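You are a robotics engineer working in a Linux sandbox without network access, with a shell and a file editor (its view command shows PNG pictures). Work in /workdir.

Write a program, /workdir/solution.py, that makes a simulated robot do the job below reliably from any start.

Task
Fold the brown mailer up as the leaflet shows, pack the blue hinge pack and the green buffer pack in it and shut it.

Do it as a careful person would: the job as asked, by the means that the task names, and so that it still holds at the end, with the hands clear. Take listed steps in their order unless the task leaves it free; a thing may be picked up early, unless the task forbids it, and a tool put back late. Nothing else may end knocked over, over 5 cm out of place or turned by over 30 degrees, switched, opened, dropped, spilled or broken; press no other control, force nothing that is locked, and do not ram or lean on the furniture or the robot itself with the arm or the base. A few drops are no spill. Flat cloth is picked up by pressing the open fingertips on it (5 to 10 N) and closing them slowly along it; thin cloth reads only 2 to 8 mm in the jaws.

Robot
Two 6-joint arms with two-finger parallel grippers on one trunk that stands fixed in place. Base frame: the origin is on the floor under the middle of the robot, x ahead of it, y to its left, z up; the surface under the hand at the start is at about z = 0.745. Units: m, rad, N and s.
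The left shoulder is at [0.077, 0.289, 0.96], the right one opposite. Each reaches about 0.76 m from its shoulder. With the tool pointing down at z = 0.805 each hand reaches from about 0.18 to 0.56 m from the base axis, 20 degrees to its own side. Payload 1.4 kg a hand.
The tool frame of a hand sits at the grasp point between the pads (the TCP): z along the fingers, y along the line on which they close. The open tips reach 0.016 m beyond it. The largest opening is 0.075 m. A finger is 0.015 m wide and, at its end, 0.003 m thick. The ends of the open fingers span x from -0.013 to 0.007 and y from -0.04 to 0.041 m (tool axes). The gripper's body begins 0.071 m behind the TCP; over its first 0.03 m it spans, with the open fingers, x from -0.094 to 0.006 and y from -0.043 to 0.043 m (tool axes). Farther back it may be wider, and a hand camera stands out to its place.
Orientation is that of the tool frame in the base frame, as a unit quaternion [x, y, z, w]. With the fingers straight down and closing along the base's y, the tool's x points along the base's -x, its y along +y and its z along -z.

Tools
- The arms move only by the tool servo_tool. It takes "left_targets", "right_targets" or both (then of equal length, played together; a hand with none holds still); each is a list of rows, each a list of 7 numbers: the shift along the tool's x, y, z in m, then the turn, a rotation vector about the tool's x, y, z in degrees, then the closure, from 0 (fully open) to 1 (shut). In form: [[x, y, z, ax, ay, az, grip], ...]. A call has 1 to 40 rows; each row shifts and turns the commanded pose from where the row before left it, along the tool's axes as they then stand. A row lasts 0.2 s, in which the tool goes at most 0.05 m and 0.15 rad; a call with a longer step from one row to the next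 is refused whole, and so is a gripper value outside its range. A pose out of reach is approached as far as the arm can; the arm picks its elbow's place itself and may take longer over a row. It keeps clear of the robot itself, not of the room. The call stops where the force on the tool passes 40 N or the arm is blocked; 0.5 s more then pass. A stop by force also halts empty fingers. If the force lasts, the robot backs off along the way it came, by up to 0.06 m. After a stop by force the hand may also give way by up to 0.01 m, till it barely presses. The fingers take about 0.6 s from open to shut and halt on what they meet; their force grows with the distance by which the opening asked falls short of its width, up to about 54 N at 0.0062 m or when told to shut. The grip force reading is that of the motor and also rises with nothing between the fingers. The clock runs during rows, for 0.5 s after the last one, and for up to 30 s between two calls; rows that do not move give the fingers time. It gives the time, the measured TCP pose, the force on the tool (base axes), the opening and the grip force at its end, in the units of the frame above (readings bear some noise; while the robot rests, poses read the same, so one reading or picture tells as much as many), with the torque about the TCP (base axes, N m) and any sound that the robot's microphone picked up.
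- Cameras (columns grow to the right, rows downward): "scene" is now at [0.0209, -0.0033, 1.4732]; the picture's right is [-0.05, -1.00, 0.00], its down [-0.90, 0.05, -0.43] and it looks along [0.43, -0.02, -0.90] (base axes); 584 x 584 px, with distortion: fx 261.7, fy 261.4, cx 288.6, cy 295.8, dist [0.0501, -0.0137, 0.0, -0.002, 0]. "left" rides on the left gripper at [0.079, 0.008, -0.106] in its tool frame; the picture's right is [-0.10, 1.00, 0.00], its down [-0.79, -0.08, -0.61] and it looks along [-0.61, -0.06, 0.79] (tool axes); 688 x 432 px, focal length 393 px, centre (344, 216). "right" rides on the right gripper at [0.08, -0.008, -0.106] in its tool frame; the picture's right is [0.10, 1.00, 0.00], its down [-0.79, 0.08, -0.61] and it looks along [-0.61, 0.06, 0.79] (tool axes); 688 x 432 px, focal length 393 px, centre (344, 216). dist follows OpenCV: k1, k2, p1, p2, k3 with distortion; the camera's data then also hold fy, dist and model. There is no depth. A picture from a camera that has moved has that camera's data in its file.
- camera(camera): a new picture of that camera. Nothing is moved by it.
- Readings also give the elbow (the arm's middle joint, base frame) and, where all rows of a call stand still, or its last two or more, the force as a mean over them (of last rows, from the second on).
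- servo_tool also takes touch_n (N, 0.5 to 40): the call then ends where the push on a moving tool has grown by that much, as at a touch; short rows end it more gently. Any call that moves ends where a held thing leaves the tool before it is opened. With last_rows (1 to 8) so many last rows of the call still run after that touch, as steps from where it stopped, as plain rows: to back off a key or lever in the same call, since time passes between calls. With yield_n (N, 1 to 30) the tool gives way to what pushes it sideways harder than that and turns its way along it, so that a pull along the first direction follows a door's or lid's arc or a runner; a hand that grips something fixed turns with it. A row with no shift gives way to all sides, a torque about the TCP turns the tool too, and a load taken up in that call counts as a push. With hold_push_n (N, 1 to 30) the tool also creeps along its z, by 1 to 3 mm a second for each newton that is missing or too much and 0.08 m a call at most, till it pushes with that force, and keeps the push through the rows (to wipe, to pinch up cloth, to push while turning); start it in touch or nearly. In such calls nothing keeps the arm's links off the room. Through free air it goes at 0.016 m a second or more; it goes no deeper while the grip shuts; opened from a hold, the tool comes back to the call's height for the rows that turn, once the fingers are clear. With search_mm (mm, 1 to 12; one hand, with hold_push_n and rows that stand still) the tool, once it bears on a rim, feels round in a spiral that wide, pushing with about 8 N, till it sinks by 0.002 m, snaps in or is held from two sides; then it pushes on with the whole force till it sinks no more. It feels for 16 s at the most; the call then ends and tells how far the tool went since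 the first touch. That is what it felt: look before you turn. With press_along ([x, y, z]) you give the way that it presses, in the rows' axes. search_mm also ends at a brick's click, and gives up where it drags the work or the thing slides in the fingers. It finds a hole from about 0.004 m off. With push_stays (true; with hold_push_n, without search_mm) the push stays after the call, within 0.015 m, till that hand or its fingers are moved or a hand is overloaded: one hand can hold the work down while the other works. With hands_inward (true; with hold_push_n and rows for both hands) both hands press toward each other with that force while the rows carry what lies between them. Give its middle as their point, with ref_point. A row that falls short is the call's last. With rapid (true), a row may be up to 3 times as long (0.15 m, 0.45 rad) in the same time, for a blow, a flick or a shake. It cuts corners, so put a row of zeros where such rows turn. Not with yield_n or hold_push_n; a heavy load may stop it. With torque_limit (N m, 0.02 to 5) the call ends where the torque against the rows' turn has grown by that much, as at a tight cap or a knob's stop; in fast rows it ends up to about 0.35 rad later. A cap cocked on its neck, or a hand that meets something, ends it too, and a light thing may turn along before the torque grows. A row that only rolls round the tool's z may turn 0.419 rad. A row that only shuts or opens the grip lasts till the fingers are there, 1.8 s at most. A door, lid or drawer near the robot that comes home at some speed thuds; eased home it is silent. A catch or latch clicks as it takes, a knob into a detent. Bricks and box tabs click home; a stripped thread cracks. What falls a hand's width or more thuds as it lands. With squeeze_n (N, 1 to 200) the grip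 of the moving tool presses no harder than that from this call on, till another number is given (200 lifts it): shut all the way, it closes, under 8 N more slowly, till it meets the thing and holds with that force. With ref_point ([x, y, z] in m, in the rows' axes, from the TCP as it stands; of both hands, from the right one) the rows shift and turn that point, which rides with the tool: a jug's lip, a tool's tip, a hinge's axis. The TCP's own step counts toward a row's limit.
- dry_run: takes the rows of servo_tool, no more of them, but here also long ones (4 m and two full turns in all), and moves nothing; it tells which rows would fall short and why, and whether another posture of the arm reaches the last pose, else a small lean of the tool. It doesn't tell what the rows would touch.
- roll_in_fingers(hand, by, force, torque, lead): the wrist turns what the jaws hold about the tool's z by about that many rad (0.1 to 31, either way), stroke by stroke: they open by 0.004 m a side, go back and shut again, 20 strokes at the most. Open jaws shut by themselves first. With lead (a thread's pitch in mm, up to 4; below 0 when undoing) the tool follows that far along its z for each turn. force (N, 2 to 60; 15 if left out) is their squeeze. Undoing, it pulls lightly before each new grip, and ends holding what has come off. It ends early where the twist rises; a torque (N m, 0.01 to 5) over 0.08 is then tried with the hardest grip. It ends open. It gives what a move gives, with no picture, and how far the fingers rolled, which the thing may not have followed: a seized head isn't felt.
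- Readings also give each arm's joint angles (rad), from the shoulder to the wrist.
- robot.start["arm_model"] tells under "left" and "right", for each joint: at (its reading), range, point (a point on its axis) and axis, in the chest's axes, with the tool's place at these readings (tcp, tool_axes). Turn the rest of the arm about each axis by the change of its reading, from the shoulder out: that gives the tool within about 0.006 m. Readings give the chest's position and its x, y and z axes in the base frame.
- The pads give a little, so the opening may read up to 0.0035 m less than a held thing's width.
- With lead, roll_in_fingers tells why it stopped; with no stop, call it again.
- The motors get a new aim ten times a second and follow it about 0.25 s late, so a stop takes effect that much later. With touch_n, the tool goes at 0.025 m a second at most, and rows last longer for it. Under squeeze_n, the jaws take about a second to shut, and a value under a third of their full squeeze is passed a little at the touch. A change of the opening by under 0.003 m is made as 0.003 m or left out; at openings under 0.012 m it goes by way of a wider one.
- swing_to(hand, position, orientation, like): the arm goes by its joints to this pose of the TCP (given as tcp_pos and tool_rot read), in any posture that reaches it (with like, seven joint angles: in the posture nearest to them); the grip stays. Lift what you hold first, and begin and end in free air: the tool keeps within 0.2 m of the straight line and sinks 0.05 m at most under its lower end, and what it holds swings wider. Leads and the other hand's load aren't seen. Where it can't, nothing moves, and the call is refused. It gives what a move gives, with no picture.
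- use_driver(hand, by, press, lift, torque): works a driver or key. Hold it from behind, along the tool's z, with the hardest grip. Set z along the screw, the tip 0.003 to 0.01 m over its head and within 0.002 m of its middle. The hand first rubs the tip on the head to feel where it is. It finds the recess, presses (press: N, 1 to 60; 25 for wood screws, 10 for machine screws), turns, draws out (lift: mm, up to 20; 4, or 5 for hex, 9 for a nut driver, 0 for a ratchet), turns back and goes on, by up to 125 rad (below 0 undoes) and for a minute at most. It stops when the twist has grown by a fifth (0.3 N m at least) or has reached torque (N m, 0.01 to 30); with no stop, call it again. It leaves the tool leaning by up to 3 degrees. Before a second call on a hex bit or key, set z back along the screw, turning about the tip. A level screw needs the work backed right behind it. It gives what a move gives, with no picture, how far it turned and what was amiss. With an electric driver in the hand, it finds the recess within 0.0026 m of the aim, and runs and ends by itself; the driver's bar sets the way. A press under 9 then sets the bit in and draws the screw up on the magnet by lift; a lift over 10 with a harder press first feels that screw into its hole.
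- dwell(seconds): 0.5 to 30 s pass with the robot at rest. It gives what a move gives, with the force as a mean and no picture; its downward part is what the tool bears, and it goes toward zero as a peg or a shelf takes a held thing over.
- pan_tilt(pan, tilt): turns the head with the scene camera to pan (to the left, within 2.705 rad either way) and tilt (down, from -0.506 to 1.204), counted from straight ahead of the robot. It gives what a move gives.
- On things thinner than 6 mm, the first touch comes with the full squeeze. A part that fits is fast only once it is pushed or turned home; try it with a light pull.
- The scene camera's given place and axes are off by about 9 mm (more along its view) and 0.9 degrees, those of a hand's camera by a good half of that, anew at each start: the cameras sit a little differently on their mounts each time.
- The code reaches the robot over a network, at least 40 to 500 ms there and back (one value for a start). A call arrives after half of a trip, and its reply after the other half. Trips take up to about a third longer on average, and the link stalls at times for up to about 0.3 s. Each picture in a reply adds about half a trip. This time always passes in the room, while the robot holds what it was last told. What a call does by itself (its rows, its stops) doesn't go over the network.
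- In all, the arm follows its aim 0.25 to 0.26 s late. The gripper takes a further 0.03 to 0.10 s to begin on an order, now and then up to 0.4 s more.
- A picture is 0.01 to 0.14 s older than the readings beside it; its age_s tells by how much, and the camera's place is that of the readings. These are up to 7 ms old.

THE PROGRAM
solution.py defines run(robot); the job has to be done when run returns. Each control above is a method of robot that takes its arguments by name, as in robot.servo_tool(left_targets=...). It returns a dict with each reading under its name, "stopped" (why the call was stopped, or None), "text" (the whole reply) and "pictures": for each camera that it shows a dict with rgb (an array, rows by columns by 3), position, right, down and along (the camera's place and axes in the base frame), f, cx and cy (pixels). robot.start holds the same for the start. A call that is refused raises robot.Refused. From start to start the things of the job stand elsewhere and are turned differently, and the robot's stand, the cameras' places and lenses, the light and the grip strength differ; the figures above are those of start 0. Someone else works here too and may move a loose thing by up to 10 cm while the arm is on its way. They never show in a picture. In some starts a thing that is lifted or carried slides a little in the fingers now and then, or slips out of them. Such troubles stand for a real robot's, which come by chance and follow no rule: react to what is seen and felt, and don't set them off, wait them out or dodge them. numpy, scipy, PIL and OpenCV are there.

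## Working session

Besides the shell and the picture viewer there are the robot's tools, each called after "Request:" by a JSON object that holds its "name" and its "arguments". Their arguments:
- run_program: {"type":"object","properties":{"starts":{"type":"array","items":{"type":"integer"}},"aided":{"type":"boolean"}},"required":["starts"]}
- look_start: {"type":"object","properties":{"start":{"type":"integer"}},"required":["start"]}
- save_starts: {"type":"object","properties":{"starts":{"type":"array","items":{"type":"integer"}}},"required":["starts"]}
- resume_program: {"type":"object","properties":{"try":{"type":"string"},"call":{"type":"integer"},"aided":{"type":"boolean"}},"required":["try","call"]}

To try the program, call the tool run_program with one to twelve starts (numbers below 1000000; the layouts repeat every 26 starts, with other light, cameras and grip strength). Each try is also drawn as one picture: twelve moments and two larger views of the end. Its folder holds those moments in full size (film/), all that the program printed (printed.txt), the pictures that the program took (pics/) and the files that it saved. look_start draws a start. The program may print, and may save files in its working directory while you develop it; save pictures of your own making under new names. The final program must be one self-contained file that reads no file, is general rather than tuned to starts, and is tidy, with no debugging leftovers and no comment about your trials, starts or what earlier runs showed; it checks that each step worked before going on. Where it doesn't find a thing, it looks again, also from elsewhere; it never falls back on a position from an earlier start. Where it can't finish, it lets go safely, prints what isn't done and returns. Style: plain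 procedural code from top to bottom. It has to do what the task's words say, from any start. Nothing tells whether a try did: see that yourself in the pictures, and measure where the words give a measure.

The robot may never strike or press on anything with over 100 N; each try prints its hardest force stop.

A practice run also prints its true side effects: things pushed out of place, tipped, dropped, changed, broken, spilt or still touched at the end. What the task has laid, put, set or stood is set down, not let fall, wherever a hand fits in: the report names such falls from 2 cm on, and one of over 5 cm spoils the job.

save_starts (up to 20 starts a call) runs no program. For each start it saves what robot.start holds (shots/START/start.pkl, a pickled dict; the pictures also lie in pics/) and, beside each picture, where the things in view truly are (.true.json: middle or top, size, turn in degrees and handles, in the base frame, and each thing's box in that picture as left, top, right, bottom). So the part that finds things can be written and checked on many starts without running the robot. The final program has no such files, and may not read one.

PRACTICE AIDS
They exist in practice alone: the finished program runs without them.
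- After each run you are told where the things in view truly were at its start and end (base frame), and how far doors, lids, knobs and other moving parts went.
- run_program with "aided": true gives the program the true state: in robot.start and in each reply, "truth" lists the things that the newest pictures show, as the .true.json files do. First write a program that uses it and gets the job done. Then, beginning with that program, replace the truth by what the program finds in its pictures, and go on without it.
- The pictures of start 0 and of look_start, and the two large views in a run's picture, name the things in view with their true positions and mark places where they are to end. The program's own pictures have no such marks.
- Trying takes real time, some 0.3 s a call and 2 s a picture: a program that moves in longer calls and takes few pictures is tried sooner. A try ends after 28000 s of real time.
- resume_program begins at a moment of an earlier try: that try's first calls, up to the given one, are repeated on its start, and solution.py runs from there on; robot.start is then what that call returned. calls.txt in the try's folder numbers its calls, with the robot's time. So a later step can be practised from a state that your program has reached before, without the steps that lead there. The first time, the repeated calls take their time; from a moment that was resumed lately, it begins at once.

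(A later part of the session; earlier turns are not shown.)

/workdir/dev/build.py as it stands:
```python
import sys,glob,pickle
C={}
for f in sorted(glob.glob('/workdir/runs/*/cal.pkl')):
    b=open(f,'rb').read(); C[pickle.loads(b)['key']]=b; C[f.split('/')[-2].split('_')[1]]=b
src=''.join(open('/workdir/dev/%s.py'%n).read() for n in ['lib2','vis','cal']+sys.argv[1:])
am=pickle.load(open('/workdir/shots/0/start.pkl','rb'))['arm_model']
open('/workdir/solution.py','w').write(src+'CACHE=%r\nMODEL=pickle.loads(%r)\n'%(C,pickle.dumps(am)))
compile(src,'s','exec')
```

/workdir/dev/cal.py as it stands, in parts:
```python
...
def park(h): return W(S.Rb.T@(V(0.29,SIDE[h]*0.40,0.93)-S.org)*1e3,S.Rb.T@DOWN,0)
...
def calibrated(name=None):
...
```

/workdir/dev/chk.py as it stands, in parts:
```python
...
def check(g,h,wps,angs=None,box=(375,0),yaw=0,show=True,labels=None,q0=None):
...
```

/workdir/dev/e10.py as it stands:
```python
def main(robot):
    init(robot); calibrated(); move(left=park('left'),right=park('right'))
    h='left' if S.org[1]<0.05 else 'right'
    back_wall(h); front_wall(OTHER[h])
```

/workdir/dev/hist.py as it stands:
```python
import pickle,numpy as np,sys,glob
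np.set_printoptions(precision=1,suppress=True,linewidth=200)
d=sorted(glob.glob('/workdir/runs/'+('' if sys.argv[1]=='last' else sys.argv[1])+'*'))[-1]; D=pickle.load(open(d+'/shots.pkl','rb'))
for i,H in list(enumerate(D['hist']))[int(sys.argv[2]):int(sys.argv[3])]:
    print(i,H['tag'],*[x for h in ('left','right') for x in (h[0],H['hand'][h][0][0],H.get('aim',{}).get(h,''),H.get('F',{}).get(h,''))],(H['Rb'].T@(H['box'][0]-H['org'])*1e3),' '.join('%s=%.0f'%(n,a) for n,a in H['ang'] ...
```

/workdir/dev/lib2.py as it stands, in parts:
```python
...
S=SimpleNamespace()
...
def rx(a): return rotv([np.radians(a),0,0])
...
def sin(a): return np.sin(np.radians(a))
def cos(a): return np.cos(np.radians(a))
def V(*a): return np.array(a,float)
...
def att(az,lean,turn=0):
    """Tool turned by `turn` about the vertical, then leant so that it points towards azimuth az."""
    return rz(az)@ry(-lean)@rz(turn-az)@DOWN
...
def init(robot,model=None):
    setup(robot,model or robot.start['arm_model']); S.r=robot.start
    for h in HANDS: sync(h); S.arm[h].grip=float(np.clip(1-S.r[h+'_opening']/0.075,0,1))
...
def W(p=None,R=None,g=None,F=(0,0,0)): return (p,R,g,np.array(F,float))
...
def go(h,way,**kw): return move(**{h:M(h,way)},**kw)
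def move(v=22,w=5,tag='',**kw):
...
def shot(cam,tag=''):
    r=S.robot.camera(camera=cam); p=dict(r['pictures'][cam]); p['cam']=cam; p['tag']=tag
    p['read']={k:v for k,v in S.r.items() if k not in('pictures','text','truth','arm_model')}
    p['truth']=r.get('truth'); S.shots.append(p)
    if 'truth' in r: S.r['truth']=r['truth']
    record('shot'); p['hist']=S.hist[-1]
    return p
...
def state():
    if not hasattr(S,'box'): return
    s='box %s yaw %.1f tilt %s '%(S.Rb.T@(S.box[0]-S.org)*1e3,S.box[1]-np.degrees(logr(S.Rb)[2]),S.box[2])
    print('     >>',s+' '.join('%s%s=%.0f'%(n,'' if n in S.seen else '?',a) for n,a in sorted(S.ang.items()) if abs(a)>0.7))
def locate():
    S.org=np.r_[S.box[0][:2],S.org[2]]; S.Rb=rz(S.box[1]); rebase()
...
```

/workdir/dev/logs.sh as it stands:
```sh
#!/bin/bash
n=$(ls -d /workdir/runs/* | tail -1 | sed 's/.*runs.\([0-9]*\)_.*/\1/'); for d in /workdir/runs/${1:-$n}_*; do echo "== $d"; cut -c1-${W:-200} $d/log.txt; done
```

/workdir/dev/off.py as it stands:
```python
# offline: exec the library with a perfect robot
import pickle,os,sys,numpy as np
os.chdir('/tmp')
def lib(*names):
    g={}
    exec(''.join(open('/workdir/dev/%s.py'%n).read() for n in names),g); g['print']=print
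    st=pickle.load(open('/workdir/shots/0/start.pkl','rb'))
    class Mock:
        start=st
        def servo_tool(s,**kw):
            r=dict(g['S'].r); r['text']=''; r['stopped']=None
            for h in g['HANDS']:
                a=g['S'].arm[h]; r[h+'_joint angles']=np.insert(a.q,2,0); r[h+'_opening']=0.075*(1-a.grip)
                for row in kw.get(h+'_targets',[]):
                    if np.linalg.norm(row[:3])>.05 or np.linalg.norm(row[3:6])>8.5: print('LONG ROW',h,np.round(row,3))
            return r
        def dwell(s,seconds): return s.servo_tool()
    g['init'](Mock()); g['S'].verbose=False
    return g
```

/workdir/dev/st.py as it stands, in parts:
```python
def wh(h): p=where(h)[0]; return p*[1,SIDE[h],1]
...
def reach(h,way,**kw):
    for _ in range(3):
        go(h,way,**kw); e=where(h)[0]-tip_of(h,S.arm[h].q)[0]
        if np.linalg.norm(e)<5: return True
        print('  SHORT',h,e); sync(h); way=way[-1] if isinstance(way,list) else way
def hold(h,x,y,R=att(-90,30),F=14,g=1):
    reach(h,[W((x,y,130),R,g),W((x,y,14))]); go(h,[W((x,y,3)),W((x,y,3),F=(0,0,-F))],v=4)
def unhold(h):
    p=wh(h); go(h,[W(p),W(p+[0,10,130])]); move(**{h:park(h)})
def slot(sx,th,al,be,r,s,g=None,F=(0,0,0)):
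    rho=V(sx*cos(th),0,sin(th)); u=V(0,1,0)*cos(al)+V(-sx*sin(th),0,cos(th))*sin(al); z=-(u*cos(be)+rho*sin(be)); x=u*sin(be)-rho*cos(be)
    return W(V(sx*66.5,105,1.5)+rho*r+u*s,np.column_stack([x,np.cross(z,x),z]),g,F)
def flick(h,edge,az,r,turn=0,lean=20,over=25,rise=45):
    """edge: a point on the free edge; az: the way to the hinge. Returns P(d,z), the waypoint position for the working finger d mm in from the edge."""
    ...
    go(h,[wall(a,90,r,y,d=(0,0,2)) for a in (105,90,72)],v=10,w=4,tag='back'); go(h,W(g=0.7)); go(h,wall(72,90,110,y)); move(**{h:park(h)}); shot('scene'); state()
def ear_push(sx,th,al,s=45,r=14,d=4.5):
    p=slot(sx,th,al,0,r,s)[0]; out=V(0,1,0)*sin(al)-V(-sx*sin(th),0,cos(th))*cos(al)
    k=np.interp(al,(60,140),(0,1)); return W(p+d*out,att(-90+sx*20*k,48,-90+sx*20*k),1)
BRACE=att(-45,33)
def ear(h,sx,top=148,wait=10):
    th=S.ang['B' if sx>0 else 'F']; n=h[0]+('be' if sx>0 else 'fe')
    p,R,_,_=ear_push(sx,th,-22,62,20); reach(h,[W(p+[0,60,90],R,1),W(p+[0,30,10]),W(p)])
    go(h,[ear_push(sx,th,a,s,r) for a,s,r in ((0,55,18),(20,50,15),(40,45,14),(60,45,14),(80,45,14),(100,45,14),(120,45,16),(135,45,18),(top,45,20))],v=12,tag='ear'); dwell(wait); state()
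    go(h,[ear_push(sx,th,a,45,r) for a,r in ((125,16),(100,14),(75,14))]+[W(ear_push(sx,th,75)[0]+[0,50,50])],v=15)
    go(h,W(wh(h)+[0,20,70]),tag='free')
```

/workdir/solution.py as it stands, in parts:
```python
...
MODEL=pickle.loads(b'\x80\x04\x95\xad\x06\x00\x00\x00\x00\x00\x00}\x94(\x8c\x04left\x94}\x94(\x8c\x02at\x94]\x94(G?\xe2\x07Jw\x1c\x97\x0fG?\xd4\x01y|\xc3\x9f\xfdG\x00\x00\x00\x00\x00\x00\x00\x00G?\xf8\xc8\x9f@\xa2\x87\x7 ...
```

```bash
cd /workdir/dev; python3 - <<'E'
s=open('st.py').read()
s=s[:s.index('def ear_push')]+'''def ear_push(sx,th,al,s=45,r=14,d=4.5):
    p=slot(sx,th,al,0,r,s)[0]; out=V(0,1,0)*sin(al)-V(-sx*sin(th),0,cos(th))*cos(al); k=np.interp(al,(60,140),(0,1)); j=np.interp(al,(20,110),(0,1))
    return W(p+d*out,att(-90-20*k,48,-90-20*k) if sx<0 else att(-90+20*k,55-7*j,-70*j),1)
BRACE=att(-90,30,-90)
def brace(h): hold(h,0,42,BRACE,g=0.3)
def ear(h,sx,top=135,wait=3):
    th=S.ang['B' if sx>0 else 'F']; n=h[0]+('be' if sx>0 else 'fe')
    p,R,_,_=ear_push(sx,th,-22,58,22); reach(h,[W(p+[0,70,90],R,1),W(p+[0,35,10]),W(p)])
    go(h,[ear_push(sx,th,a,s,r) for a,s,r in ((0,52,18),(20,48,15),(40,45,14),(60,45,14),(80,45,14),(100,45,14),(120,45,16),(top,45,18))],v=12,tag='ear'); dwell(wait)
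    go(h,[ear_push(sx,th,a,45,r) for a,r in ((120,16),(95,14),(65,14))]+[W(ear_push(sx,th,65)[0]+[0,50,40])],v=15)
    go(h,W(wh(h)+[0,20,60]),tag='free')
def ears(h):
    o=OTHER[h]; brace(o); ear(h,1); ear(h,-1); move(**{h:park(h)}); unhold(o); shot('scene'); state()
def jaws(inner,outer,pitch=25,x=-6):
    """The pose that has the two fingertips at these (y, z)."""
    a,b=V(*inner),V(*outer); d=b-a; gap=np.linalg.norm(d)
    return W(V(x,*(a+b)/2),rx(np.degrees(np.arctan2(d[1],d[0])))@att(0,pitch),max(0,1-gap/75))
def trail(y,z,lean,gap=75,**kw): return jaws((y-gap*cos(lean),z+gap*sin(lean)),(y,z),**kw)
def lead(y,z,lean,gap=75,**kw): return jaws((y,z),(y+gap*cos(lean),z-gap*sin(lean)),**kw)
'''
open('st.py','w').write(s)
open('e12.py','w').write('''def main(robot):
    init(robot,MODEL); calibrated('start2'); shot('scene'); S.ang.update(B=65,F=66); locate(); state()
    ears('left'); locate(); ears('right')
''')
E
cd ..; python3 dev/build.py st e12; cat > /tmp/a.py <<'E'
import sys; sys.path.insert(0,'/workdir/dev')
import off,chk,numpy as np
g=off.lib('lib2','vis','cal','st'); globals().update({k:v for k,v in g.items() if not k.startswith('__')})
path=((-22,58,20),(20,48,15),(60,45,14),(80,45,14),(100,45,14),(120,45,16),(135,45,18))
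chk.check(g,'left',[ear_push(1,65,a,s,r) for a,s,r in path],[{'B':65,'F':65,'lbe':max(a,0)} for a,_,_ in path],box=(370,0),labels=[p[0] for p in path])
chk.check(g,'left',[W((0,42,3),BRACE,.3)],[{'B':65,'F':65,'lbe':80,'lfe':80}],box=(370,0))
chk.check(g,'left',[lead(200,60,45),lead(150,95,45),lead(100,95,45),jaws((58,88),(111,37)),jaws((55,70),(111,32)),jaws((62,48),(111,27)),jaws((78,31),(111,24)),jaws((97,22),(111,22))],[{'B':88,'F':88}]*8,box=(370,0))
E
python3 /tmp/a.py
```

```text
-22 [ 98. 157.   9.] err 0 0 q [-1. 62. 79. 40. 35. -1.] z fing 6 body 19 plate 196 {'lbe': '9tip'}
20 [ 62. 152.  20.] err 0 0 q [-0. 54. 93. 33. 35. -0.] z fing 18 body 31 plate 176 {'lbe': '-4tip'}
60 [ 39. 131.  30.] err 0 0 q [  6.  43. 105.  25.  38. -22.] z fing 25 body 48 plate 157 {'lbe': '1tip', 'lW': '-2f4'}
80 [ 33. 117.  33.] err 0 0 q [ 10.  35. 116.  12.  42. -29.] z fing 28 body 39 plate 155 {'lbe': '-1tip', 'lW': '2rail'}
100 [ 32. 102.  33.] err 0 0 q [ 15.  30. 123.   1.  47. -37.] z fing 28 body 36 plate 165 {'lbe': '-1tip'}
120 [36. 86. 33.] err 0 0 q [ 19.  28. 127.  -7.  52. -40.] z fing 29 body 39 plate 145 {'lbe': '-0tip'}
135 [42. 76. 33.] err 0 0 q [ 21.  28. 128. -12.  55. -38.] z fing 28 body 39 plate 138 {'lbe': '-0tip'}
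0 [ 0. 42.  3.] err 0 0 q [ 33.  35. 114.  14.  65. -53.] z fing 0 body 55 plate 146 {'base': '-2tip'}
0 [ -6. 227.  33.] err 0 0 q [-12.  24. 142. -10.  44.   9.] z fing 3 body 53 plate 55 {'lI': '2tip'}
1 [ -6. 177.  68.] err 0 0 q [ -1.  15. 145. -12.  49.  21.] z fing 38 body 88 plate 55 {}
2 [ -6. 127.  68.] err 0 0 q [  9.  15. 146. -21.  56.  32.] z fing 38 body 88 plate 55 {}
3 [-6. 84. 62.] err 0 0 q [ 18.  18. 145. -25.  62.  39.] z fing 33 body 84 plate 55 {'lW': '3f3'}
4 [-6. 83. 51.] err 0 0 q [ 23.  17. 141. -17.  72.  37.] z fing 28 body 86 plate 55 {'Lid': '3f3', 'Tuck': '11f3', 'lW': '2f3'}
5 [-6. 86. 38.] err 0 0 q [ 28.  19. 137.  -8.  83.  35.] z fing 23 body 87 plate 55 {'Lid': '2f3', 'lW': '2f3'}
6 [-6. 94. 28.] err 0 0 q [ 32.  21. 131.   0.  94.  34.] z fing 21 body 87 plate 55 {'Lid': '2f3', 'lW': '2f3'}
7 [ -6. 104.  22.] err 0 0 q [ 36.  24. 125.  10. 104.  34.] z fing 19 body 87 plate 55 {'Lid': '3f3', 'lW': '2f3'}
```

Request:
{"name": "resume_program", "arguments": {"try": "026_start2", "call": 39, "aided": true}}

```text
start 2: the program ran to its end; ended at 230 s after 33 calls; force stops 0; side effects: none; picture: runs/027_start2/film.png
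truly, at the start (base frame, m): brown mailer middle [0.375, -0.025, 0.746], turned -90.0 degrees; blue hinge pack middle [0.44, 0.312, 0.755], turned 83.0 degrees; brown mailer inside top [0.379, -0.025, 0.748], turned -90.0 degrees; green buffer pack middle [0.389, -0.379, 0.754], turned -79.0 degrees; brown mailer left front ear middle [0.276, 0.11, 0.746], turned to -0.0 degrees (shut 90.0, open 0.0); brown mailer right front ear middle [0.276, -0.16, 0.746], turned to -0.0 degrees (shut 90.0, open 0.0); brown mailer front wall middle [0.275, -0.025, 0.746], turned to 0.0 degrees (shut 90.0, open 0.0); brown mailer left outer wall middle [0.375, 0.117, 0.746], turned to 0.0 degrees (shut 90.0, open 0.0); brown mailer right outer wall middle [0.375, -0.167, 0.746], turned to 0.0 degrees (shut 90.0, open 0.0); brown mailer right wall top middle [0.375, -0.205, 0.746], turned to 0.0 degrees (shut 90.0, open 0.0); brown mailer left wall top middle [0.375, 0.155, 0.746], turned to 0.0 degrees (shut 90.0, open 0.0); brown mailer right inner wall middle [0.375, -0.242, 0.746], turned to 0.0 degrees (shut 90.0, open 0.0); brown mailer left inner wall middle [0.375, 0.192, 0.746], turned to 0.0 degrees (shut 90.0, open 0.0); brown mailer right back ear middle [0.474, -0.16, 0.746], turned to 0.0 degrees (shut 90.0, open 0.0); brown mailer left back ear middle [0.474, 0.11, 0.746], turned to 0.0 degrees (shut 90.0, open 0.0); brown mailer back wall middle [0.476, -0.025, 0.746], turned to -0.0 degrees (shut 90.0, open 0.0)
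truly, at the end (base frame, m): brown mailer middle [0.373, -0.028, 0.746], turned -85.0 degrees; blue hinge pack middle [0.439, 0.314, 0.755], turned 84.0 degrees; brown mailer inside top [0.377, -0.028, 0.748], turned -85.0 degrees; green buffer pack middle [0.389, -0.379, 0.754], turned -79.0 degrees; brown mailer right inner wall middle [0.392, -0.244, 0.747], turned to 0.0 degrees (shut 90.0, open 0.0); brown mailer left inner wall middle [0.354, 0.188, 0.748], turned to -0.0 degrees (shut 90.0, open 0.0); brown mailer right wall top middle [0.388, -0.207, 0.747], turned to 0.0 degrees (shut 90.0, open 0.0); brown mailer right front ear middle [0.326, -0.147, 0.789], turned to 71.8 degrees (shut 90.0, open 0.0); brown mailer right outer wall middle [0.385, -0.17, 0.747], turned to 0.1 degrees (shut 90.0, open 0.0); brown mailer left wall top middle [0.357, 0.151, 0.747], turned to 0.0 degrees (shut 90.0, open 0.0); brown mailer right back ear middle [0.437, -0.139, 0.788], turned to 68.0 degrees (shut 90.0, open 0.0); brown mailer right lid wing middle [0.482, -0.128, 0.878], turned to 63.5 degrees (shut 90.0, open 0.0); brown mailer left front ear middle [0.305, 0.082, 0.789], turned to 69.3 degrees (shut 90.0, open 0.0); brown mailer left outer wall middle [0.361, 0.114, 0.747], turned to 0.6 degrees (shut 90.0, open 0.0); brown mailer left lid wing middle [0.483, 0.104, 0.869], turned to -0.3 degrees (shut 90.0, open 0.0); brown mailer left back ear middle [0.417, 0.09, 0.788], turned to 71.9 degrees (shut 90.0, open 0.0)
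truly, parts that move: brown mailer left front ear turns from 90 (shut) to 0 (open) degrees: -0 at the start, -0 to 123.2 on the way, 69.3 at the end; brown mailer right front ear turns from 90 (shut) to 0 (open) degrees: -0 at the start, -0 to 127.2 on the way, 71.8 at the end; brown mailer front wall turns from 90 (shut) to 0 (open) degrees: 0 at the start, 0 to 111.8 on the way, 61.1 at the end; brown mailer left outer wall turns from 90 (shut) to 0 (open) degrees: 0 at the start, -0.2 to 2.4 on the way, 0.6 at the end; brown mailer right outer wall turns from 90 (shut) to 0 (open) degrees: 0 at the start, 0 to 1.1 on the way, 0.1 at the end; brown mailer right wall top turns from 90 (shut) to 0 (open) degrees: 0 at the start, 0 to 0 on the way, 0 at the end; brown mailer left wall top turns from 90 (shut) to 0 (open) degrees: 0 at the start, 0 to 0 on the way, 0 at the end; brown mailer right inner wall turns from 90 (shut) to 0 (open) degrees: 0 at the start, 0 to 0 on the way, 0 at the end
```

```bash
cd /workdir; cut -c1-200 runs/027_start2/log.txt; python3 dev/hist.py last 0 60 | cut -c1-190
```

```text
     >> box [0. 0. 0.] yaw 0.0 tilt 0 B?=65 F?=66 lbe=14 lfe=1
#5 ear t=140 l at [39.8 82.6 29.4] err [-2.4  6.3 -3.1] 1.8 F [-0.8, 1.3, 1.1] op 0.0
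     >> box [-0.1 -1.   0. ] yaw 0.0 tilt 0 B=64 F=66 lbe=127 lfe=1
#8 free t=149 l at [ 43.8 202.8 136.2] err [2.5 2.1 2.3] 0.8 F [0.3, -0.6, -0.6] op 0.0
     >> box [-0.1 -1.   0. ] yaw 0.0 tilt 0 B=63 F=66 lbe=72 lfe?=1
#10 ear t=157 l at [-36.   80.   32.6] err [6.1 3.6 0.2] 1.4 F [-0.7, 0.4, 1.6] op 0.0
     >> box [-0.1 -1.   0. ] yaw 0.0 tilt 0 B=63 F=63 lbe=72 lfe=123
#13 free t=164 l at [-32.7 201.3 136.9] err [1.  1.6 3.2] 0.7 F [-0.3, -0.6, -0.9] op 0.0
     >> box [0. 0. 0.] yaw 0.0 tilt 0 B=63 F=63 lbe?=72 lfe=69
     >> box [0. 0. 0.] yaw 0.0 tilt 0 B?=63 F?=63 lbe=72 lfe=69
#21 ear t=194 r at [ 45.8 -87.1  33.2] err [  2.2 -10.8  -0.3] 2.2 F [0.0, -3.7, -0.2] op 0.0
     >> box [4.3 3.7 0. ] yaw 2.0 tilt 0 B=83 F=63 lbe=72 lfe=69 rW=114 rbe=121
#24 free t=203 r at [  43.5 -197.6  137. ] err [2.6 0.5 2.2] 0.3 F [0.6, 0.9, -0.5] op 0.0
     >> box [4.3 3.7 0. ] yaw 2.0 tilt 0 B=66 F=63 lbe=72 lfe=69 rW=64 rbe=68
#26 ear t=210 r at [-37.9 -78.5  36.1] err [ 5.7 -2.2  2.6] 0.7 F [1.1, -0.8, 0.5] op 0.0
     >> box [4.3 3.7 0. ] yaw 2.0 tilt 0 B=66 F=61 lbe=72 lfe=69 rW?=64 rbe=68 rfe=127
#29 free t=218 r at [ -32.2 -199.4  139.1] err [ 2.9 -0.4  3.6] 0.7 F [0.2, 0.3, -0.7] op 0.0
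     >> box [4.3 3.7 0. ] yaw 2.0 tilt 0 B=66 F=61 lbe=72 lfe=69 rW?=64 rbe?=68 rfe=72
     >> box [4.3 3.7 0. ] yaw 2.0 tilt 0 B?=66 F?=61 lbe=72 lfe=69 rW=64 rbe=68 rfe=72
0 cal l [-85.5 424.3 188.4] [-85.5 424.3 188.4] [-0.2, 0.7, -0.9] r [-101.1 -376.7  184.5] [-101.1 -376.7  184.5] [-1.1, 0.1, -0.2] [-6.1 -6.9  0. ] lbe=14
1 shot l [-85.5 424.3 188.4] [-85.5 424.3 188.4] [-0.2, 0.7, -0.9] r [-101.1 -376.7  184.5] [-101.1 -376.7  184.5] [-1.1, 0.1, -0.2] [-6.1 -6.9  0. ] lbe=14
2  l [-56.6 434.2 188.4] [-56.8 434.8 188.4] [-0.1, -0.3, 0.2] r [  0.  -41.8  15.9] [  0. -42.  14.] [0.9, -0.1, -0.2] [0. 0. 0.] lbe=14 B=65 F=66
3  l [-56.6 434.2 188.4] [-56.8 434.8 188.4] [1.0, -1.0, 0.3] r [ -0.6 -44.3   5.3] [  0. -42.   3.] [-1.4, -1.2, 16.4] [0. 0. 0.] lbe=14 B=65 F=66
4  l [100.4 161.3  12.9] [ 99.2 157.1  10.7] [0.9, 0.3, 1.4] r [  0.2 -43.9   5.7] [  0. -42.   3.] [-2.0, 0.1, 16.5] [0. 0. 0.] lbe=14 B=65 F=66
5 ear l [39.8 82.6 29.4] [42.2 76.4 32.5] [-0.8, 1.3, 1.1] r [  0.2 -43.9   5.7] [  0. -42.   3.] [-1.2, -2.0, 17.8] [-0.1 -1.   0. ] lbe=127 B=64 F=66
6 dwell l [39.8 82.6 29.4] [42.2 76.4 32.5] [-1.5, 0.1, 1.2] r [  0.2 -43.9   5.7] [  0. -42.   3.] [-1.3, -1.2, 17.8] [-0.1 -1.   0. ] lbe=127 B=64 F=66
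7  l [ 41.3 180.7  73.8] [ 37.  178.1  70.5] [1.7, -0.3, -0.8] r [ -0.  -44.    5.7] [  0. -42.   3.] [-0.5, -1.1, 17.5] [-0.1 -1.   0. ] lbe=72 B=63 F=66
8 free l [ 43.8 202.8 136.2] [ 41.3 200.7 133.8] [0.3, -0.6, -0.6] r [ -0.  -44.    5.7] [  0. -42.   3.] [-1.9, -1.0, 17.8] [-0.1 -1.   0. ] lbe=72 B=63 F=66
9  l [-99.  159.   10.8] [-99.2 157.1  10.8] [-0.5, 1.2, 1.2] r [ -0.  -44.    5.7] [  0. -42.   3.] [-0.3, -0.2, 17.9] [-0.1 -1.   0. ] lbe=72 B=63 F=66
10 ear l [-36.   80.   32.6] [-42.1  76.4  32.4] [-0.7, 0.4, 1.6] r [ -0.  -44.    5.7] [  0. -42.   3.] [-0.8, 0.5, 16.4] [-0.1 -1.   0. ] lfe=123 lbe=72 B=63 F=63
11 dwell l [-35.2  79.6  33. ] [-42.1  76.4  32.4] [-0.5, 1.4, 0.3] r [ -0.  -44.    5.7] [  0. -42.   3.] [-2.3, -1.2, 19.2] [0. 0. 0.] lfe=123 lbe=72 B=63 F=63
12  l [-33.7 179.7  73.7] [-36.9 178.1  70.4] [0.7, -1.2, -2.0] r [  0.3 -43.8   5.9] [  0. -42.   3.] [-0.9, -1.4, 17.8] [0. 0. 0.] lfe=69 lbe=72 B=63 F=63
13 free l [-32.7 201.3 136.9] [-33.7 199.7 133.7] [-0.3, -0.6, -0.9] r [  0.3 -43.8   5.9] [  0. -42.   3.] [-1.3, -0.7, 17.4] [0. 0. 0.] lfe=69 lbe=72 B=63 F=63
14  l [-60.3 434.2 187.3] [-59.3 433.5 185.2] [-3.1, -1.1, -0.6] r [  0.3 -43.8   5.9] [  0. -42.   3.] [-1.0, -0.7, 17.7] [0. 0. 0.] lfe=69 lbe=72 B=63 F=63
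15  l [-60.5 434.6 187.3] [-59.3 433.5 185.2] [-0.1, -0.2, -0.3] r [  3.3 -54.4 141.3] [  0.3 -53.8 135.9] [-1.1, 0.9, 0.1] [0. 0. 0.] lfe=69 lbe=72 B=63 F=63
16  l [-60.  434.8 187.7] [-59.3 433.5 185.2] [-1.1, 0.1, -0.1] r [-110.5 -365.8  184.5] [-112.1 -364.7  185.2] [-1.3, 0.1, -0.9] [0. 0. 0.] lfe=69 lbe=72 B=63 F=63
17 shot l [-60.  434.8 187.7] [-59.3 433.5 185.2] [-1.1, 0.1, -0.1] r [-110.5 -365.8  184.5] [-112.1 -364.7  185.2] [-1.3, 0.1, -0.9] [0. 0. 0.] lfe=69 lbe=72 B=63 F=63
18  l [ 0.8 43.2 15.6] [ 0. 42. 14.] [-0.2, 0.6, 0.8] r [-110.4 -366.4  185.2] [-112.1 -364.7  185.2] [-1.7, 0.6, -1.8] [0. 0. 0.] lfe=69 lbe=72 B=63 F=63
19  l [-0.9 46.4  5.1] [ 0. 42.  3.] [1.3, 0.9, 16.8] r [-109.8 -366.7  185.6] [-112.1 -364.7  185.2] [-2.3, 0.6, -0.4] [0. 0. 0.] lfe=69 lbe=72 B=63 F=63
20  l [-1.2 46.6  4.3] [ 0. 42.  3.] [0.9, 0.5, 17.4] r [  98.5 -155.9    6.3] [  99.6 -157.1    9.2] [4.1, -1.5, -2.3] [0. 0. 0.] lfe=69 lbe=72 B=63 F=63
21 ear l [ 0.5 50.2  4.8] [ 0. 42.  3.] [0.3, 0.1, 17.6] r [ 45.8 -87.1  33.2] [ 43.7 -76.4  33.5] [0.0, -3.7, -0.2] [4.3 3.7 0. ] rbe=121 rW=114 lfe=69 lbe=72 B=83 F=63
22 dwell l [ 0.6 50.2  4.8] [ 0. 42.  3.] [-0.3, 0.9, 18.4] r [ 45.8 -87.1  33.2] [ 43.7 -76.4  33.5] [0.4, -2.4, 0.0] [4.3 3.7 0. ] rbe=121 rW=114 lfe=69 lbe=72 B=83 F=63
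23  l [ 0.3 49.9  4.8] [ 0. 42.  3.] [-0.3, 1.9, 17.1] r [  41.  -178.1   74.8] [  38.4 -178.1   71.8] [1.3, -0.3, -1.3] [4.3 3.7 0. ] rbe=68 rW=64 lfe=69 lbe=72 B=66 F=63
24 free l [ 0.3 49.9  4.8] [ 0. 42.  3.] [0.2, 1.3, 18.2] r [  43.5 -197.6  137. ] [  41.  -198.1  134.8] [0.6, 0.9, -0.5] [4.3 3.7 0. ] rbe=68 rW=64 lfe=69 lbe=72 B=66 F=63
25  l [ 0.3 49.9  4.8] [ 0. 42.  3.] [-0.1, -0.1, 18.0] r [ -98.5 -157.8   10.9] [ -99.6 -157.1    9.2] [1.3, -0.5, 0.0] [4.3 3.7 0. ] rbe=68 rW=64 lfe=69 lbe=72 B=66 F=63
26 ear l [ 0.3 49.9  4.8] [ 0. 42.  3.] [0.1, 0.2, 17.8] r [-37.9 -78.5  36.1] [-43.7 -76.4  33.5] [1.1, -0.8, 0.5] [4.3 3.7 0. ] rfe=127 rbe=68 rW=64 lfe=69 lbe=72 B=66 F=61
27 dwell l [ 0.3 49.9  4.8] [ 0. 42.  3.] [0.2, 0.3, 18.2] r [-38.  -78.2  35.7] [-43.7 -76.4  33.5] [-0.1, -0.5, 1.4] [4.3 3.7 0. ] rfe=127 rbe=68 rW=64 lfe=69 lbe=72 B=66 F=61
28  l [ 0.7 49.6  5. ] [ 0. 42.  3.] [-0.4, 0.8, 18.9] r [ -35.1 -179.    75.5] [ -38.4 -178.1   71.8] [0.8, -0.4, -0.4] [4.3 3.7 0. ] rfe=72 rbe=68 rW=64 lfe=69 lbe=72 B=66 F=61
29 free l [ 0.7 49.6  5. ] [ 0. 42.  3.] [0.1, 0.4, 17.7] r [ -32.2 -199.4  139.1] [ -35.1 -199.   135.5] [0.2, 0.3, -0.7] [4.3 3.7 0. ] rfe=72 rbe=68 rW=64 lfe=69 lbe=72 B=66 F=61
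30  l [ 0.8 49.6  5. ] [ 0. 42.  3.] [0.2, 0.4, 17.8] r [-110.1 -364.7  185.3] [-112.1 -364.7  185.2] [-0.9, 1.2, -0.9] [4.3 3.7 0. ] rfe=72 rbe=68 rW=64 lfe=69 lbe=72 B=66 F=61
31  l [  3.3  61.5 136.7] [  0.8  59.6 135. ] [-0.1, 0.3, -0.2] r [-110.1 -364.7  185.3] [-112.1 -364.7  185.2] [-1.0, -0.4, -0.4] [4.3 3.7 0. ] rfe=72 rbe=68 rW=64 lfe=69 lbe=72 B=66 F=61
32  l [-60.1 434.8 186.8] [-59.3 433.5 185.2] [-0.3, -0.2, 0.2] r [-110.1 -364.7  185.3] [-112.1 -364.7  185.2] [-1.4, 0.2, -0.5] [4.3 3.7 0. ] rfe=72 rbe=68 rW=64 lfe=69 lbe=72 B=66 F=61
33 shot l [-60.1 434.8 186.8] [-59.3 433.5 185.2] [-0.3, -0.2, 0.2] r [-110.1 -364.7  185.3] [-112.1 -364.7  185.2] [-1.4, 0.2, -0.5] [4.3 3.7 0. ] rfe=72 rbe=68 rW=64 lfe=69 lbe=72 B=66 F=6
```

View /workdir/runs/027_start2/film.png

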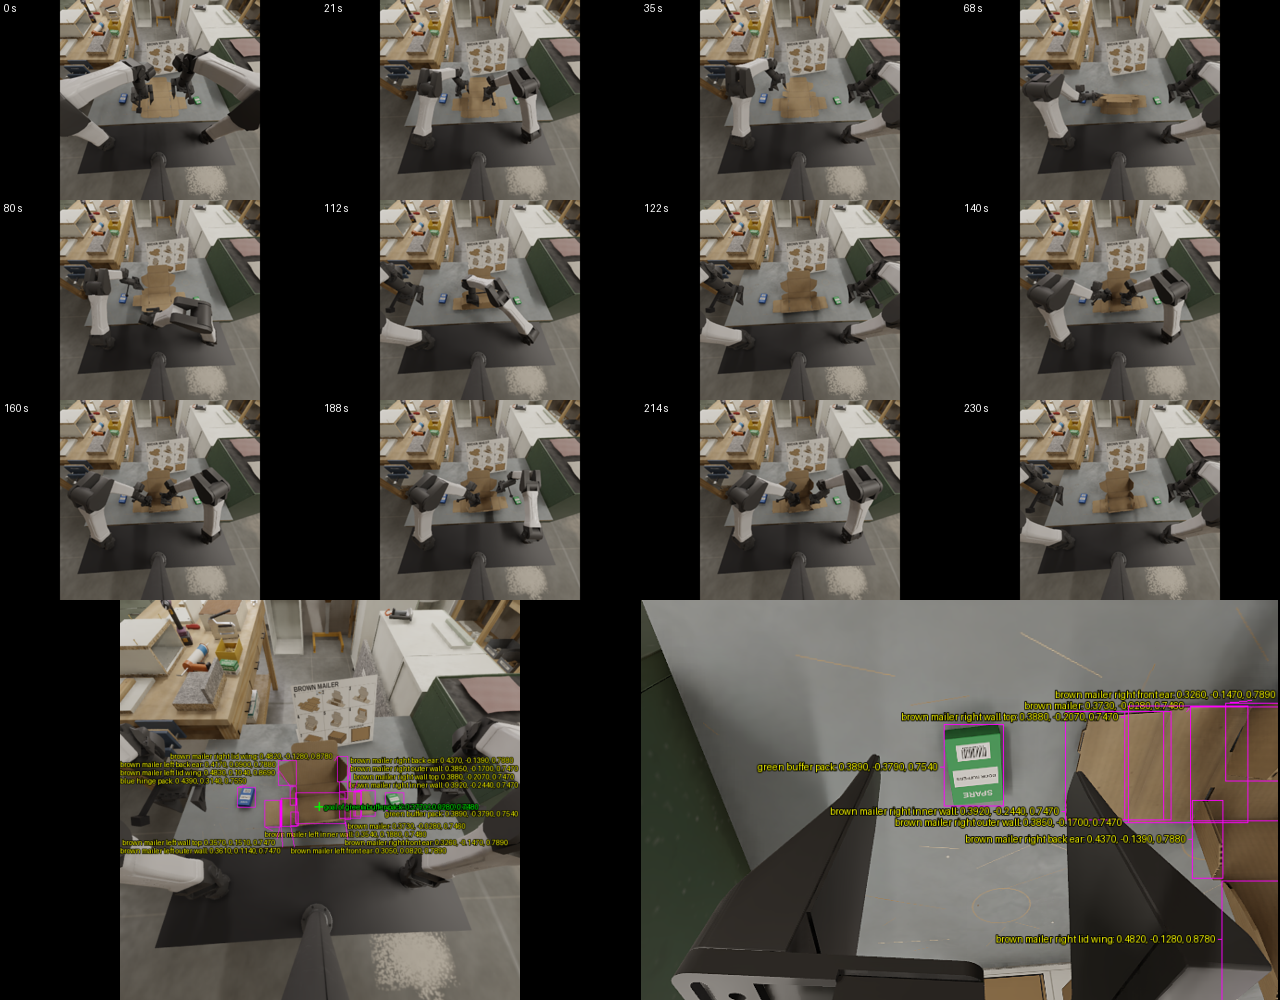

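```bash
cd /workdir; grep -n "248\|253" dev/e*.py | cut -c1-220; tail -2 runs/027_start2/calls.txt; ls runs/025*/pics runs/01[0-9]*/cal.pkl runs/0*/cal.pkl | head -20; cat dev/mont.py
```

```text
dev/e9.py:24:        for x,e,r,n,rise in ((100,165,60,'be',(12,24,36,45)),(-95,165,60,'fe',(12,24,36,45)),(0,248,110,'I',(8,16,24,32))):
71 229.8 s servo_tool
72 229.9 s camera
runs/019_start0/cal.pkl
runs/019_start0/cal.pkl
runs/019_start2/cal.pkl
runs/019_start2/cal.pkl
runs/019_start7/cal.pkl
runs/019_start7/cal.pkl

runs/025_start2/pics:
000_left.json
000_left.png
000_right.json
000_right.png
000_scene.json
000_scene.png
033_scene.json
033_scene.png
037_scene.json
037_scene.png
043_scene.json
043_scene.png
import cv2,numpy as np,sys,glob,os
# usage: mont.py run [cols] [filter...]
run=sys.argv[1]
d=sorted(glob.glob(f'/workdir/runs/{run}*'))[-1] if run!='last' else sorted(glob.glob('/workdir/runs/*'))[-1]
cols=int(sys.argv[2]) if len(sys.argv)>2 else 2
fs=[f for f in sorted(glob.glob(d+'/pics/*.png')) if not os.path.basename(f).startswith('000')]
sel=sys.argv[3:]
if sel:
    if ':' in sel[0]:
        a,b=sel[0].split(':'); fs=fs[int(a) if a else None:int(b) if b else None]
    else: fs=[f for f in fs if any(s in os.path.basename(f) for s in sel)]
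W=min(688,1500//cols);H=int(W*432/688)
I=[]
for f in fs:
    im=cv2.imread(f)
    if 'scene' in f:
        c=os.environ.get('CROP','140,350,125').split(','); y0,y1,x0=map(int,c); w=int((y1-y0)*688/432)
        im=im[y0:y1,x0:x0+w]
    im=cv2.resize(im,(W,H),interpolation=cv2.INTER_CUBIC if 'scene' in f else cv2.INTER_AREA)
    cv2.putText(im,os.path.basename(f)[:-4],(5,18),0,0.55,(0,255,255),2); I.append(im)
while len(I)%cols: I.append(I[0]*0)
cv2.imwrite('/tmp/m.png',np.vstack([np.hstack(I[i:i+cols]) for i in range(0,len(I),cols)]))
print(d,len(fs))
```

```bash
cd /workdir/dev; python3 - <<'E'
s=open('st.py').read()
s=s.replace("; j=np.interp(al,(20,110),(0,1))","").replace("att(-90-20*k,48,-90-20*k) if sx<0 else att(-90+20*k,55-7*j,-70*j),1)","att(-90+sx*20*k,48,-90-20*k if sx<0 else -97+27*k),1)")
s=s.replace("ear_push(sx,th,-22,58,22)","ear_push(sx,th,-13,56,17)")
s+='''def lift_chain(h):
    for k in range(5):
        P,z0=flick(h,(0,248),-90,110,rise=32)
        if S.ang[h[0]+'O']>8: break
        go(h,[W(P(-15,60)),W(P(-15,70))])
    go(h,[trail(190,80,20,pitch=10),trail(160,98,25,pitch=25),trail(128,108,30)],tag='raised')
    go(h,[trail(190,112,30),trail(270,115,30),lead(262,110,45,5)],tag='clear')
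def roll_chain(h,step=False):
    go(h,[lead(255,52,45,5),lead(215,55,45,5)],tag='under')
    way=[lead(181,88,45,25),lead(136,106,50,50),lead(103,104,55,60),lead(85,93,52,60),jaws((64,82),(111,42)),jaws((57,64),(111,36)),jaws((64,46),(111,30)),jaws((78,33),(112,25)),jaws((93,24),(115,23))]
    for w in way: go(h,w,v=10,w=4,tag='roll')
    go(h,W(g=1),tag='pinch')
'''
open('st.py','w').write(s)
open('e12.py','w').write('''def main(robot):
    init(robot,MODEL); calibrated('start2'); shot('scene'); S.ang.update(B=66,F=61); locate(); state()
    brace('right'); lift_chain('left'); roll_chain('left'); shot('scene'); go('left',W(g=0.6),tag='open'); go('left',W(wh('left')+[-40,0,90]),tag='up'); move(left=park('left')); shot('scene'); state()
''')
E
cd ..; python3 dev/build.py st e12
```

```text
(no output)
```

Request:
{"name": "resume_program", "arguments": {"try": "027_start2", "call": 72, "aided": true}}

```text
start 2: the program ran to its end; ended at 277 s after 27 calls; force stops 0; side effects: spares mailer is still touched; picture: runs/028_start2/film.png
truly, at the start (base frame, m): brown mailer middle [0.375, -0.025, 0.746], turned -90.0 degrees; blue hinge pack middle [0.44, 0.312, 0.755], turned 83.0 degrees; brown mailer inside top [0.379, -0.025, 0.748], turned -90.0 degrees; green buffer pack middle [0.389, -0.379, 0.754], turned -79.0 degrees; brown mailer left front ear middle [0.276, 0.11, 0.746], turned to -0.0 degrees (shut 90.0, open 0.0); brown mailer right front ear middle [0.276, -0.16, 0.746], turned to -0.0 degrees (shut 90.0, open 0.0); brown mailer front wall middle [0.275, -0.025, 0.746], turned to 0.0 degrees (shut 90.0, open 0.0); brown mailer left outer wall middle [0.375, 0.117, 0.746], turned to 0.0 degrees (shut 90.0,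 open 0.0); brown mailer right outer wall middle [0.375, -0.167, 0.746], turned to 0.0 degrees (shut 90.0, open 0.0); brown mailer right wall top middle [0.375, -0.205, 0.746], turned to 0.0 degrees (shut 90.0, open 0.0); brown mailer left wall top middle [0.375, 0.155, 0.746], turned to 0.0 degrees (shut 90.0, open 0.0); brown mailer right inner wall middle [0.375, -0.242, 0.746], turned to 0.0 degrees (shut 90.0, open 0.0); brown mailer left inner wall middle [0.375, 0.192, 0.746], turned to 0.0 degrees (shut 90.0, open 0.0); brown mailer right back ear middle [0.474, -0.16, 0.746], turned to 0.0 degrees (shut 90.0, open 0.0); brown mailer left back ear middle [0.474, 0.11, 0.746], turned to 0.0 degrees (shut 90.0, open 0.0); brown mailer back wall middle [0.476, -0.025, 0.746], turned to -0.0 degrees (shut 90.0, open 0.0)
truly, at the end (base frame, m): brown mailer middle [0.375, -0.03, 0.746], turned -85.0 degrees; blue hinge pack middle [0.439, 0.314, 0.755], turned 84.0 degrees; brown mailer inside top [0.379, -0.03, 0.748], turned -85.0 degrees; green buffer pack middle [0.389, -0.379, 0.754], turned -79.0 degrees; brown mailer right outer wall middle [0.386, -0.172, 0.747], turned to 0.0 degrees (shut 90.0, open 0.0); brown mailer right front ear middle [0.32, -0.149, 0.79], turned to 71.6 degrees (shut 90.0, open 0.0); brown mailer right back ear middle [0.449, -0.141, 0.789], turned to 67.8 degrees (shut 90.0, open 0.0); brown mailer back wall middle [0.462, -0.023, 0.773], turned to 51.8 degrees (shut 90.0, open 0.0); brown mailer front wall middle [0.288, -0.037, 0.773], turned to 52.4 degrees (shut 90.0, open 0.0); brown mailer right wall top middle [0.389, -0.209, 0.747], turned to 0.0 degrees (shut 90.0, open 0.0); brown mailer right inner wall middle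 [0.392, -0.246, 0.747], turned to 0.0 degrees (shut 90.0, open 0.0); brown mailer left back ear middle [0.429, 0.078, 0.791], turned to 93.7 degrees (shut 90.0, open 0.0); brown mailer left front ear middle [0.304, 0.068, 0.791], turned to 93.6 degrees (shut 90.0, open 0.0); brown mailer right lid wing middle [0.514, -0.128, 0.866], turned to 63.4 degrees (shut 90.0, open 0.0); brown mailer left outer wall middle [0.365, 0.092, 0.778], turned to 66.2 degrees (shut 90.0, open 0.0); brown mailer lid middle [0.523, -0.018, 0.851], turned to 0.3 degrees (shut 90.0, open 0.0)
truly, parts that move: brown mailer left front ear turns from 90 (shut) to 0 (open) degrees: -0 at the start, -0 to 162.1 on the way, 93.6 at the end; brown mailer right front ear turns from 90 (shut) to 0 (open) degrees: -0 at the start, -0 to 127.2 on the way, 71.6 at the end; brown mailer front wall turns from 90 (shut) to 0 (open) degrees: 0 at the start, 0 to 65.5 on the way, 52.4 at the end; brown mailer left outer wall turns from 90 (shut) to 0 (open) degrees: 0 at the start, 0 to 118.6 on the way, 66.2 at the end; brown mailer right outer wall turns from 90 (shut) to 0 (open) degrees: 0 at the start, 0 to 0.4 on the way, 0 at the end; brown mailer right wall top turns from 90 (shut) to 0 (open) degrees: 0 at the start, 0 to 0 on the way, 0 at the end; brown mailer left wall top turns from 90 (shut) to 0 (open) degrees: 0 at the start, 0 to 105.7 on the way, 59.6 at the end; brown mailer right inner wall turns from 90 (shut) to 0 (open) degrees: 0 at the start, 0 to 0 on the way, 0 at the end
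```

```bash
cd /workdir; W=190 dev/logs.sh
```

```text
== /workdir/runs/028_start2
     >> box [0. 0. 0.] yaw 0.0 tilt 0 B?=66 F?=61 lbe=72 lfe=69 rW=64 rbe=68 rfe=72
flick left (0, 248) z0 0.1 err [-0.  20.4 -3.9]
     >> box [0. 0. 0.] yaw 0.0 tilt 0 B=66 F=61 lI=13 lO=12 lT=14 lbe=72 lfe=69 rW?=64 rbe=68 rfe=72
#10 raised t=252 l at [ -1.2 105.1 121.3] err [ 4.8  9.6 -5.5] 2.4 F [-1.2, 1.6, 0.7] op 75.1
     >> box [0. 0. 0.] yaw 0.0 tilt 0 B=66 F=61 lI=16 lO=33 lT=67 lbe=72 lfe=69 rW?=64 rbe=68 rfe=72
#11 clear t=255 l at [ -6.8 265.8 105.8] err [-0.8  2.1 -2.4] 1.0 F [0.2, -0.6, 1.2] op 4.1
     >> box [0. 0. 0.] yaw 0.0 tilt 0 B=66 F=61 lI=3 lO=9 lT=31 lbe?=72 lfe?=69 rW=64 rbe=68 rfe=72
#12 under t=256 l at [ -6.5 220.6  54. ] err [-0.5  3.8  0.8] 0.8 F [1.6, 1.0, -1.4] op 4.1
     >> box [0. 0. 0.] yaw 0.0 tilt 0 B=66 F=61 lI=4 lO=12 lT=32 lbe=72 lfe=69 rW=64 rbe=68 rfe=72
#13 roll t=258 l at [ -6.  195.   77.2] err [ 0.   5.1 -2. ] 1.1 F [-1.5, 0.9, -1.6] op 24.8
     >> box [0. 0. 0.] yaw 0.0 tilt 0 B=66 F=61 lI=6 lO=28 lT=43 lbe=72 lfe=69 rW=64 rbe=68 rfe=72
#14 roll t=259 l at [ -4.7 157.5  82.6] err [ 1.3  5.4 -4.3] 1.5 F [-0.1, 1.9, 2.5] op 50.0
     >> box [0. 0. 0.] yaw 0.0 tilt 0 B=66 F=61 lI=13 lO=34 lT=68 lbe=72 lfe=69 rW?=64 rbe=68 rfe=72
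#15 roll t=261 l at [ -3.5 131.8  80.7] err [ 2.5 11.6  1.2] 1.9 F [-6.0, 12.3, 11.8] op 60.3
     >> box [ 0.9 -1.1  0. ] yaw 0.0 tilt 0 B=66 F=60 lI=-1 lO=45 lT=97 lbe=72 lfe=74 rW?=64 rbe=68 rfe=72
#16 roll t=262 l at [-3.7 90.9 97.3] err [  2.3 -12.5  28. ] 6.1 F [-4.6, 2.7, 10.5] op 59.9
     >> box [ 1.8 -2.2  0. ] yaw 0.0 tilt 0 B=65 F=60 lI=-3 lO=83 lT=85 lbe=112 lfe=111 rW?=64 rbe=68 rfe=72
#17 roll t=263 l at [-3.2 66.2 94.6] err [  2.8 -21.3  32.6] 7.7 F [-4.0, 1.3, 7.0] op 59.9
     >> box [ 1.8 -2.2  0. ] yaw 0.0 tilt 0 B=71 F=62 lI=-3 lO=101 lT=68 lbe=135 lfe=129 rW?=64 rbe=68 rfe=72
#18 roll t=265 l at [-2.6 54.  86.2] err [  3.4 -30.   36.2] 9.0 F [-7.8, 3.8, 15.4] op 59.9
     >> box [ 1.8 -2.2  0. ] yaw 0.0 tilt 0 B=66 F=64 lI=-4 lO=108 lT=77 lbe=150 lfe=147 rW?=64 rbe=68 rfe=72
#19 roll t=266 l at [-2.3 52.5 75.1] err [  3.7 -35.   37.1] 9.2 F [-7.0, 2.0, 15.7] op 49.2
     >> box [ 1.8 -2.2  0. ] yaw 0.0 tilt 0 B=60 F=60 lI=-2 lO=112 lT=98 lbe=158 lfe=158 rW?=64 rbe=68 rfe=72
#20 roll t=267 l at [ 0.8 48.9 64. ] err [  6.8 -46.1  35. ] 11.0 F [-4.8, -2.6, 9.7] op 34.8
     >> box [ 1.8 -2.2  0. ] yaw 0.0 tilt 0 B=54 F=54 lI=2 lO=116 lT=101 lbe=159 lfe=159 rW?=64 rbe=68 rfe=72
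#21 roll t=268 l at [ 2.4 50.8 55.7] err [  8.4 -53.2  32.2] 11.8 F [-4.2, -4.0, 10.4] op 21.5
     >> box [ 1.8 -2.2  0. ] yaw 0.0 tilt 0 B=51 F=52 lI=2 lO=119 lT=104 lbe=161 lfe=161 rW?=64 rbe=68 rfe=72
#22 pinch t=269 l at [ 4.5 58.6 50.2] err [ 10.5 -45.4  26.7] 10.1 F [-2.4, -3.3, 7.7] op 0.0
     >> box [ 1.8 -2.2  0. ] yaw 0.0 tilt 0 B=50 F=51 lI=3 lO=118 lT=102 lbe=159 lfe=160 rW?=64 rbe=68 rfe=72
#24 open t=270 l at [ 3.8 46.4 54.4] err [  9.8 -57.6  30.9] 12.4 F [-2.4, -5.8, 8.0] op 29.2
     >> box [ 1.8 -2.2  0. ] yaw 0.0 tilt 0 B=50 F=50 lI=3 lO=117 lT=106 lbe=162 lfe=162 rW?=64 rbe=68 rfe=72
#25 up t=272 l at [-34.8  48.3 142.8] err [ 1.3  1.9 -1.6] 0.4 F [0.9, 0.9, -0.7] op 30.0
     >> box [ 1.8 -2.2  0. ] yaw 0.0 tilt 0 B=52 F=52 lI=1 lO=66 lT=60 lbe=94 lfe=94 rW?=64 rbe=68 rfe=72
     >> box [ 1.8 -2.2  0. ] yaw 0.0 tilt 0 B=52 F=52 lI?=1 lO=66 lT?=60 lbe=94 lfe=94 rW=63 rbe=68 rfe=72
```

```bash
cd /workdir; grep -n " 25[0-9]\." runs/028_start2/calls.txt; cd dev; python3 - <<'E'
s=open('st.py').read()
s=s[:s.index('def roll_chain')]+'''def roll_chain(h):
    go(h,[lead(258,38,55,0),lead(215,34,55,0),lead(165,30,55,0)],tag='under')
    way=[lead(145,40,60,0),lead(122,45,70,0),trail(120,45,72,62),jaws((78,98),(114,45)),jaws((62,80),(111,42)),jaws((57,62),(111,36)),jaws((64,46),(111,30)),jaws((78,33),(112,25)),jaws((93,24),(115,23))]
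    for w in way: go(h,w,v=10,w=4,tag='roll')
    go(h,W(g=1),tag='pinch')
'''
s=s.replace("lead(262,110,45,5)],tag='clear'","lead(262,110,45,0)],tag='clear'")
open('st.py','w').write(s)
open('e12.py','w').write('''def main(robot):
    init(robot,MODEL); calibrated('start2'); shot('scene'); S.ang.update(B=66,F=61); locate(); state()
    roll_chain('left'); shot('scene'); go('left',W(g=0.6),tag='open'); go('left',W(wh('left')+[-40,0,90]),tag='up'); move(left=park('left')); shot('scene'); state()
''')
E
cd ..; python3 dev/build.py st e12
```

```text
82:82 252.1 s servo_tool
83:83 254.7 s servo_tool
84:84 256.3 s servo_tool
85:85 257.7 s servo_tool
86:86 259.1 s servo_tool
```

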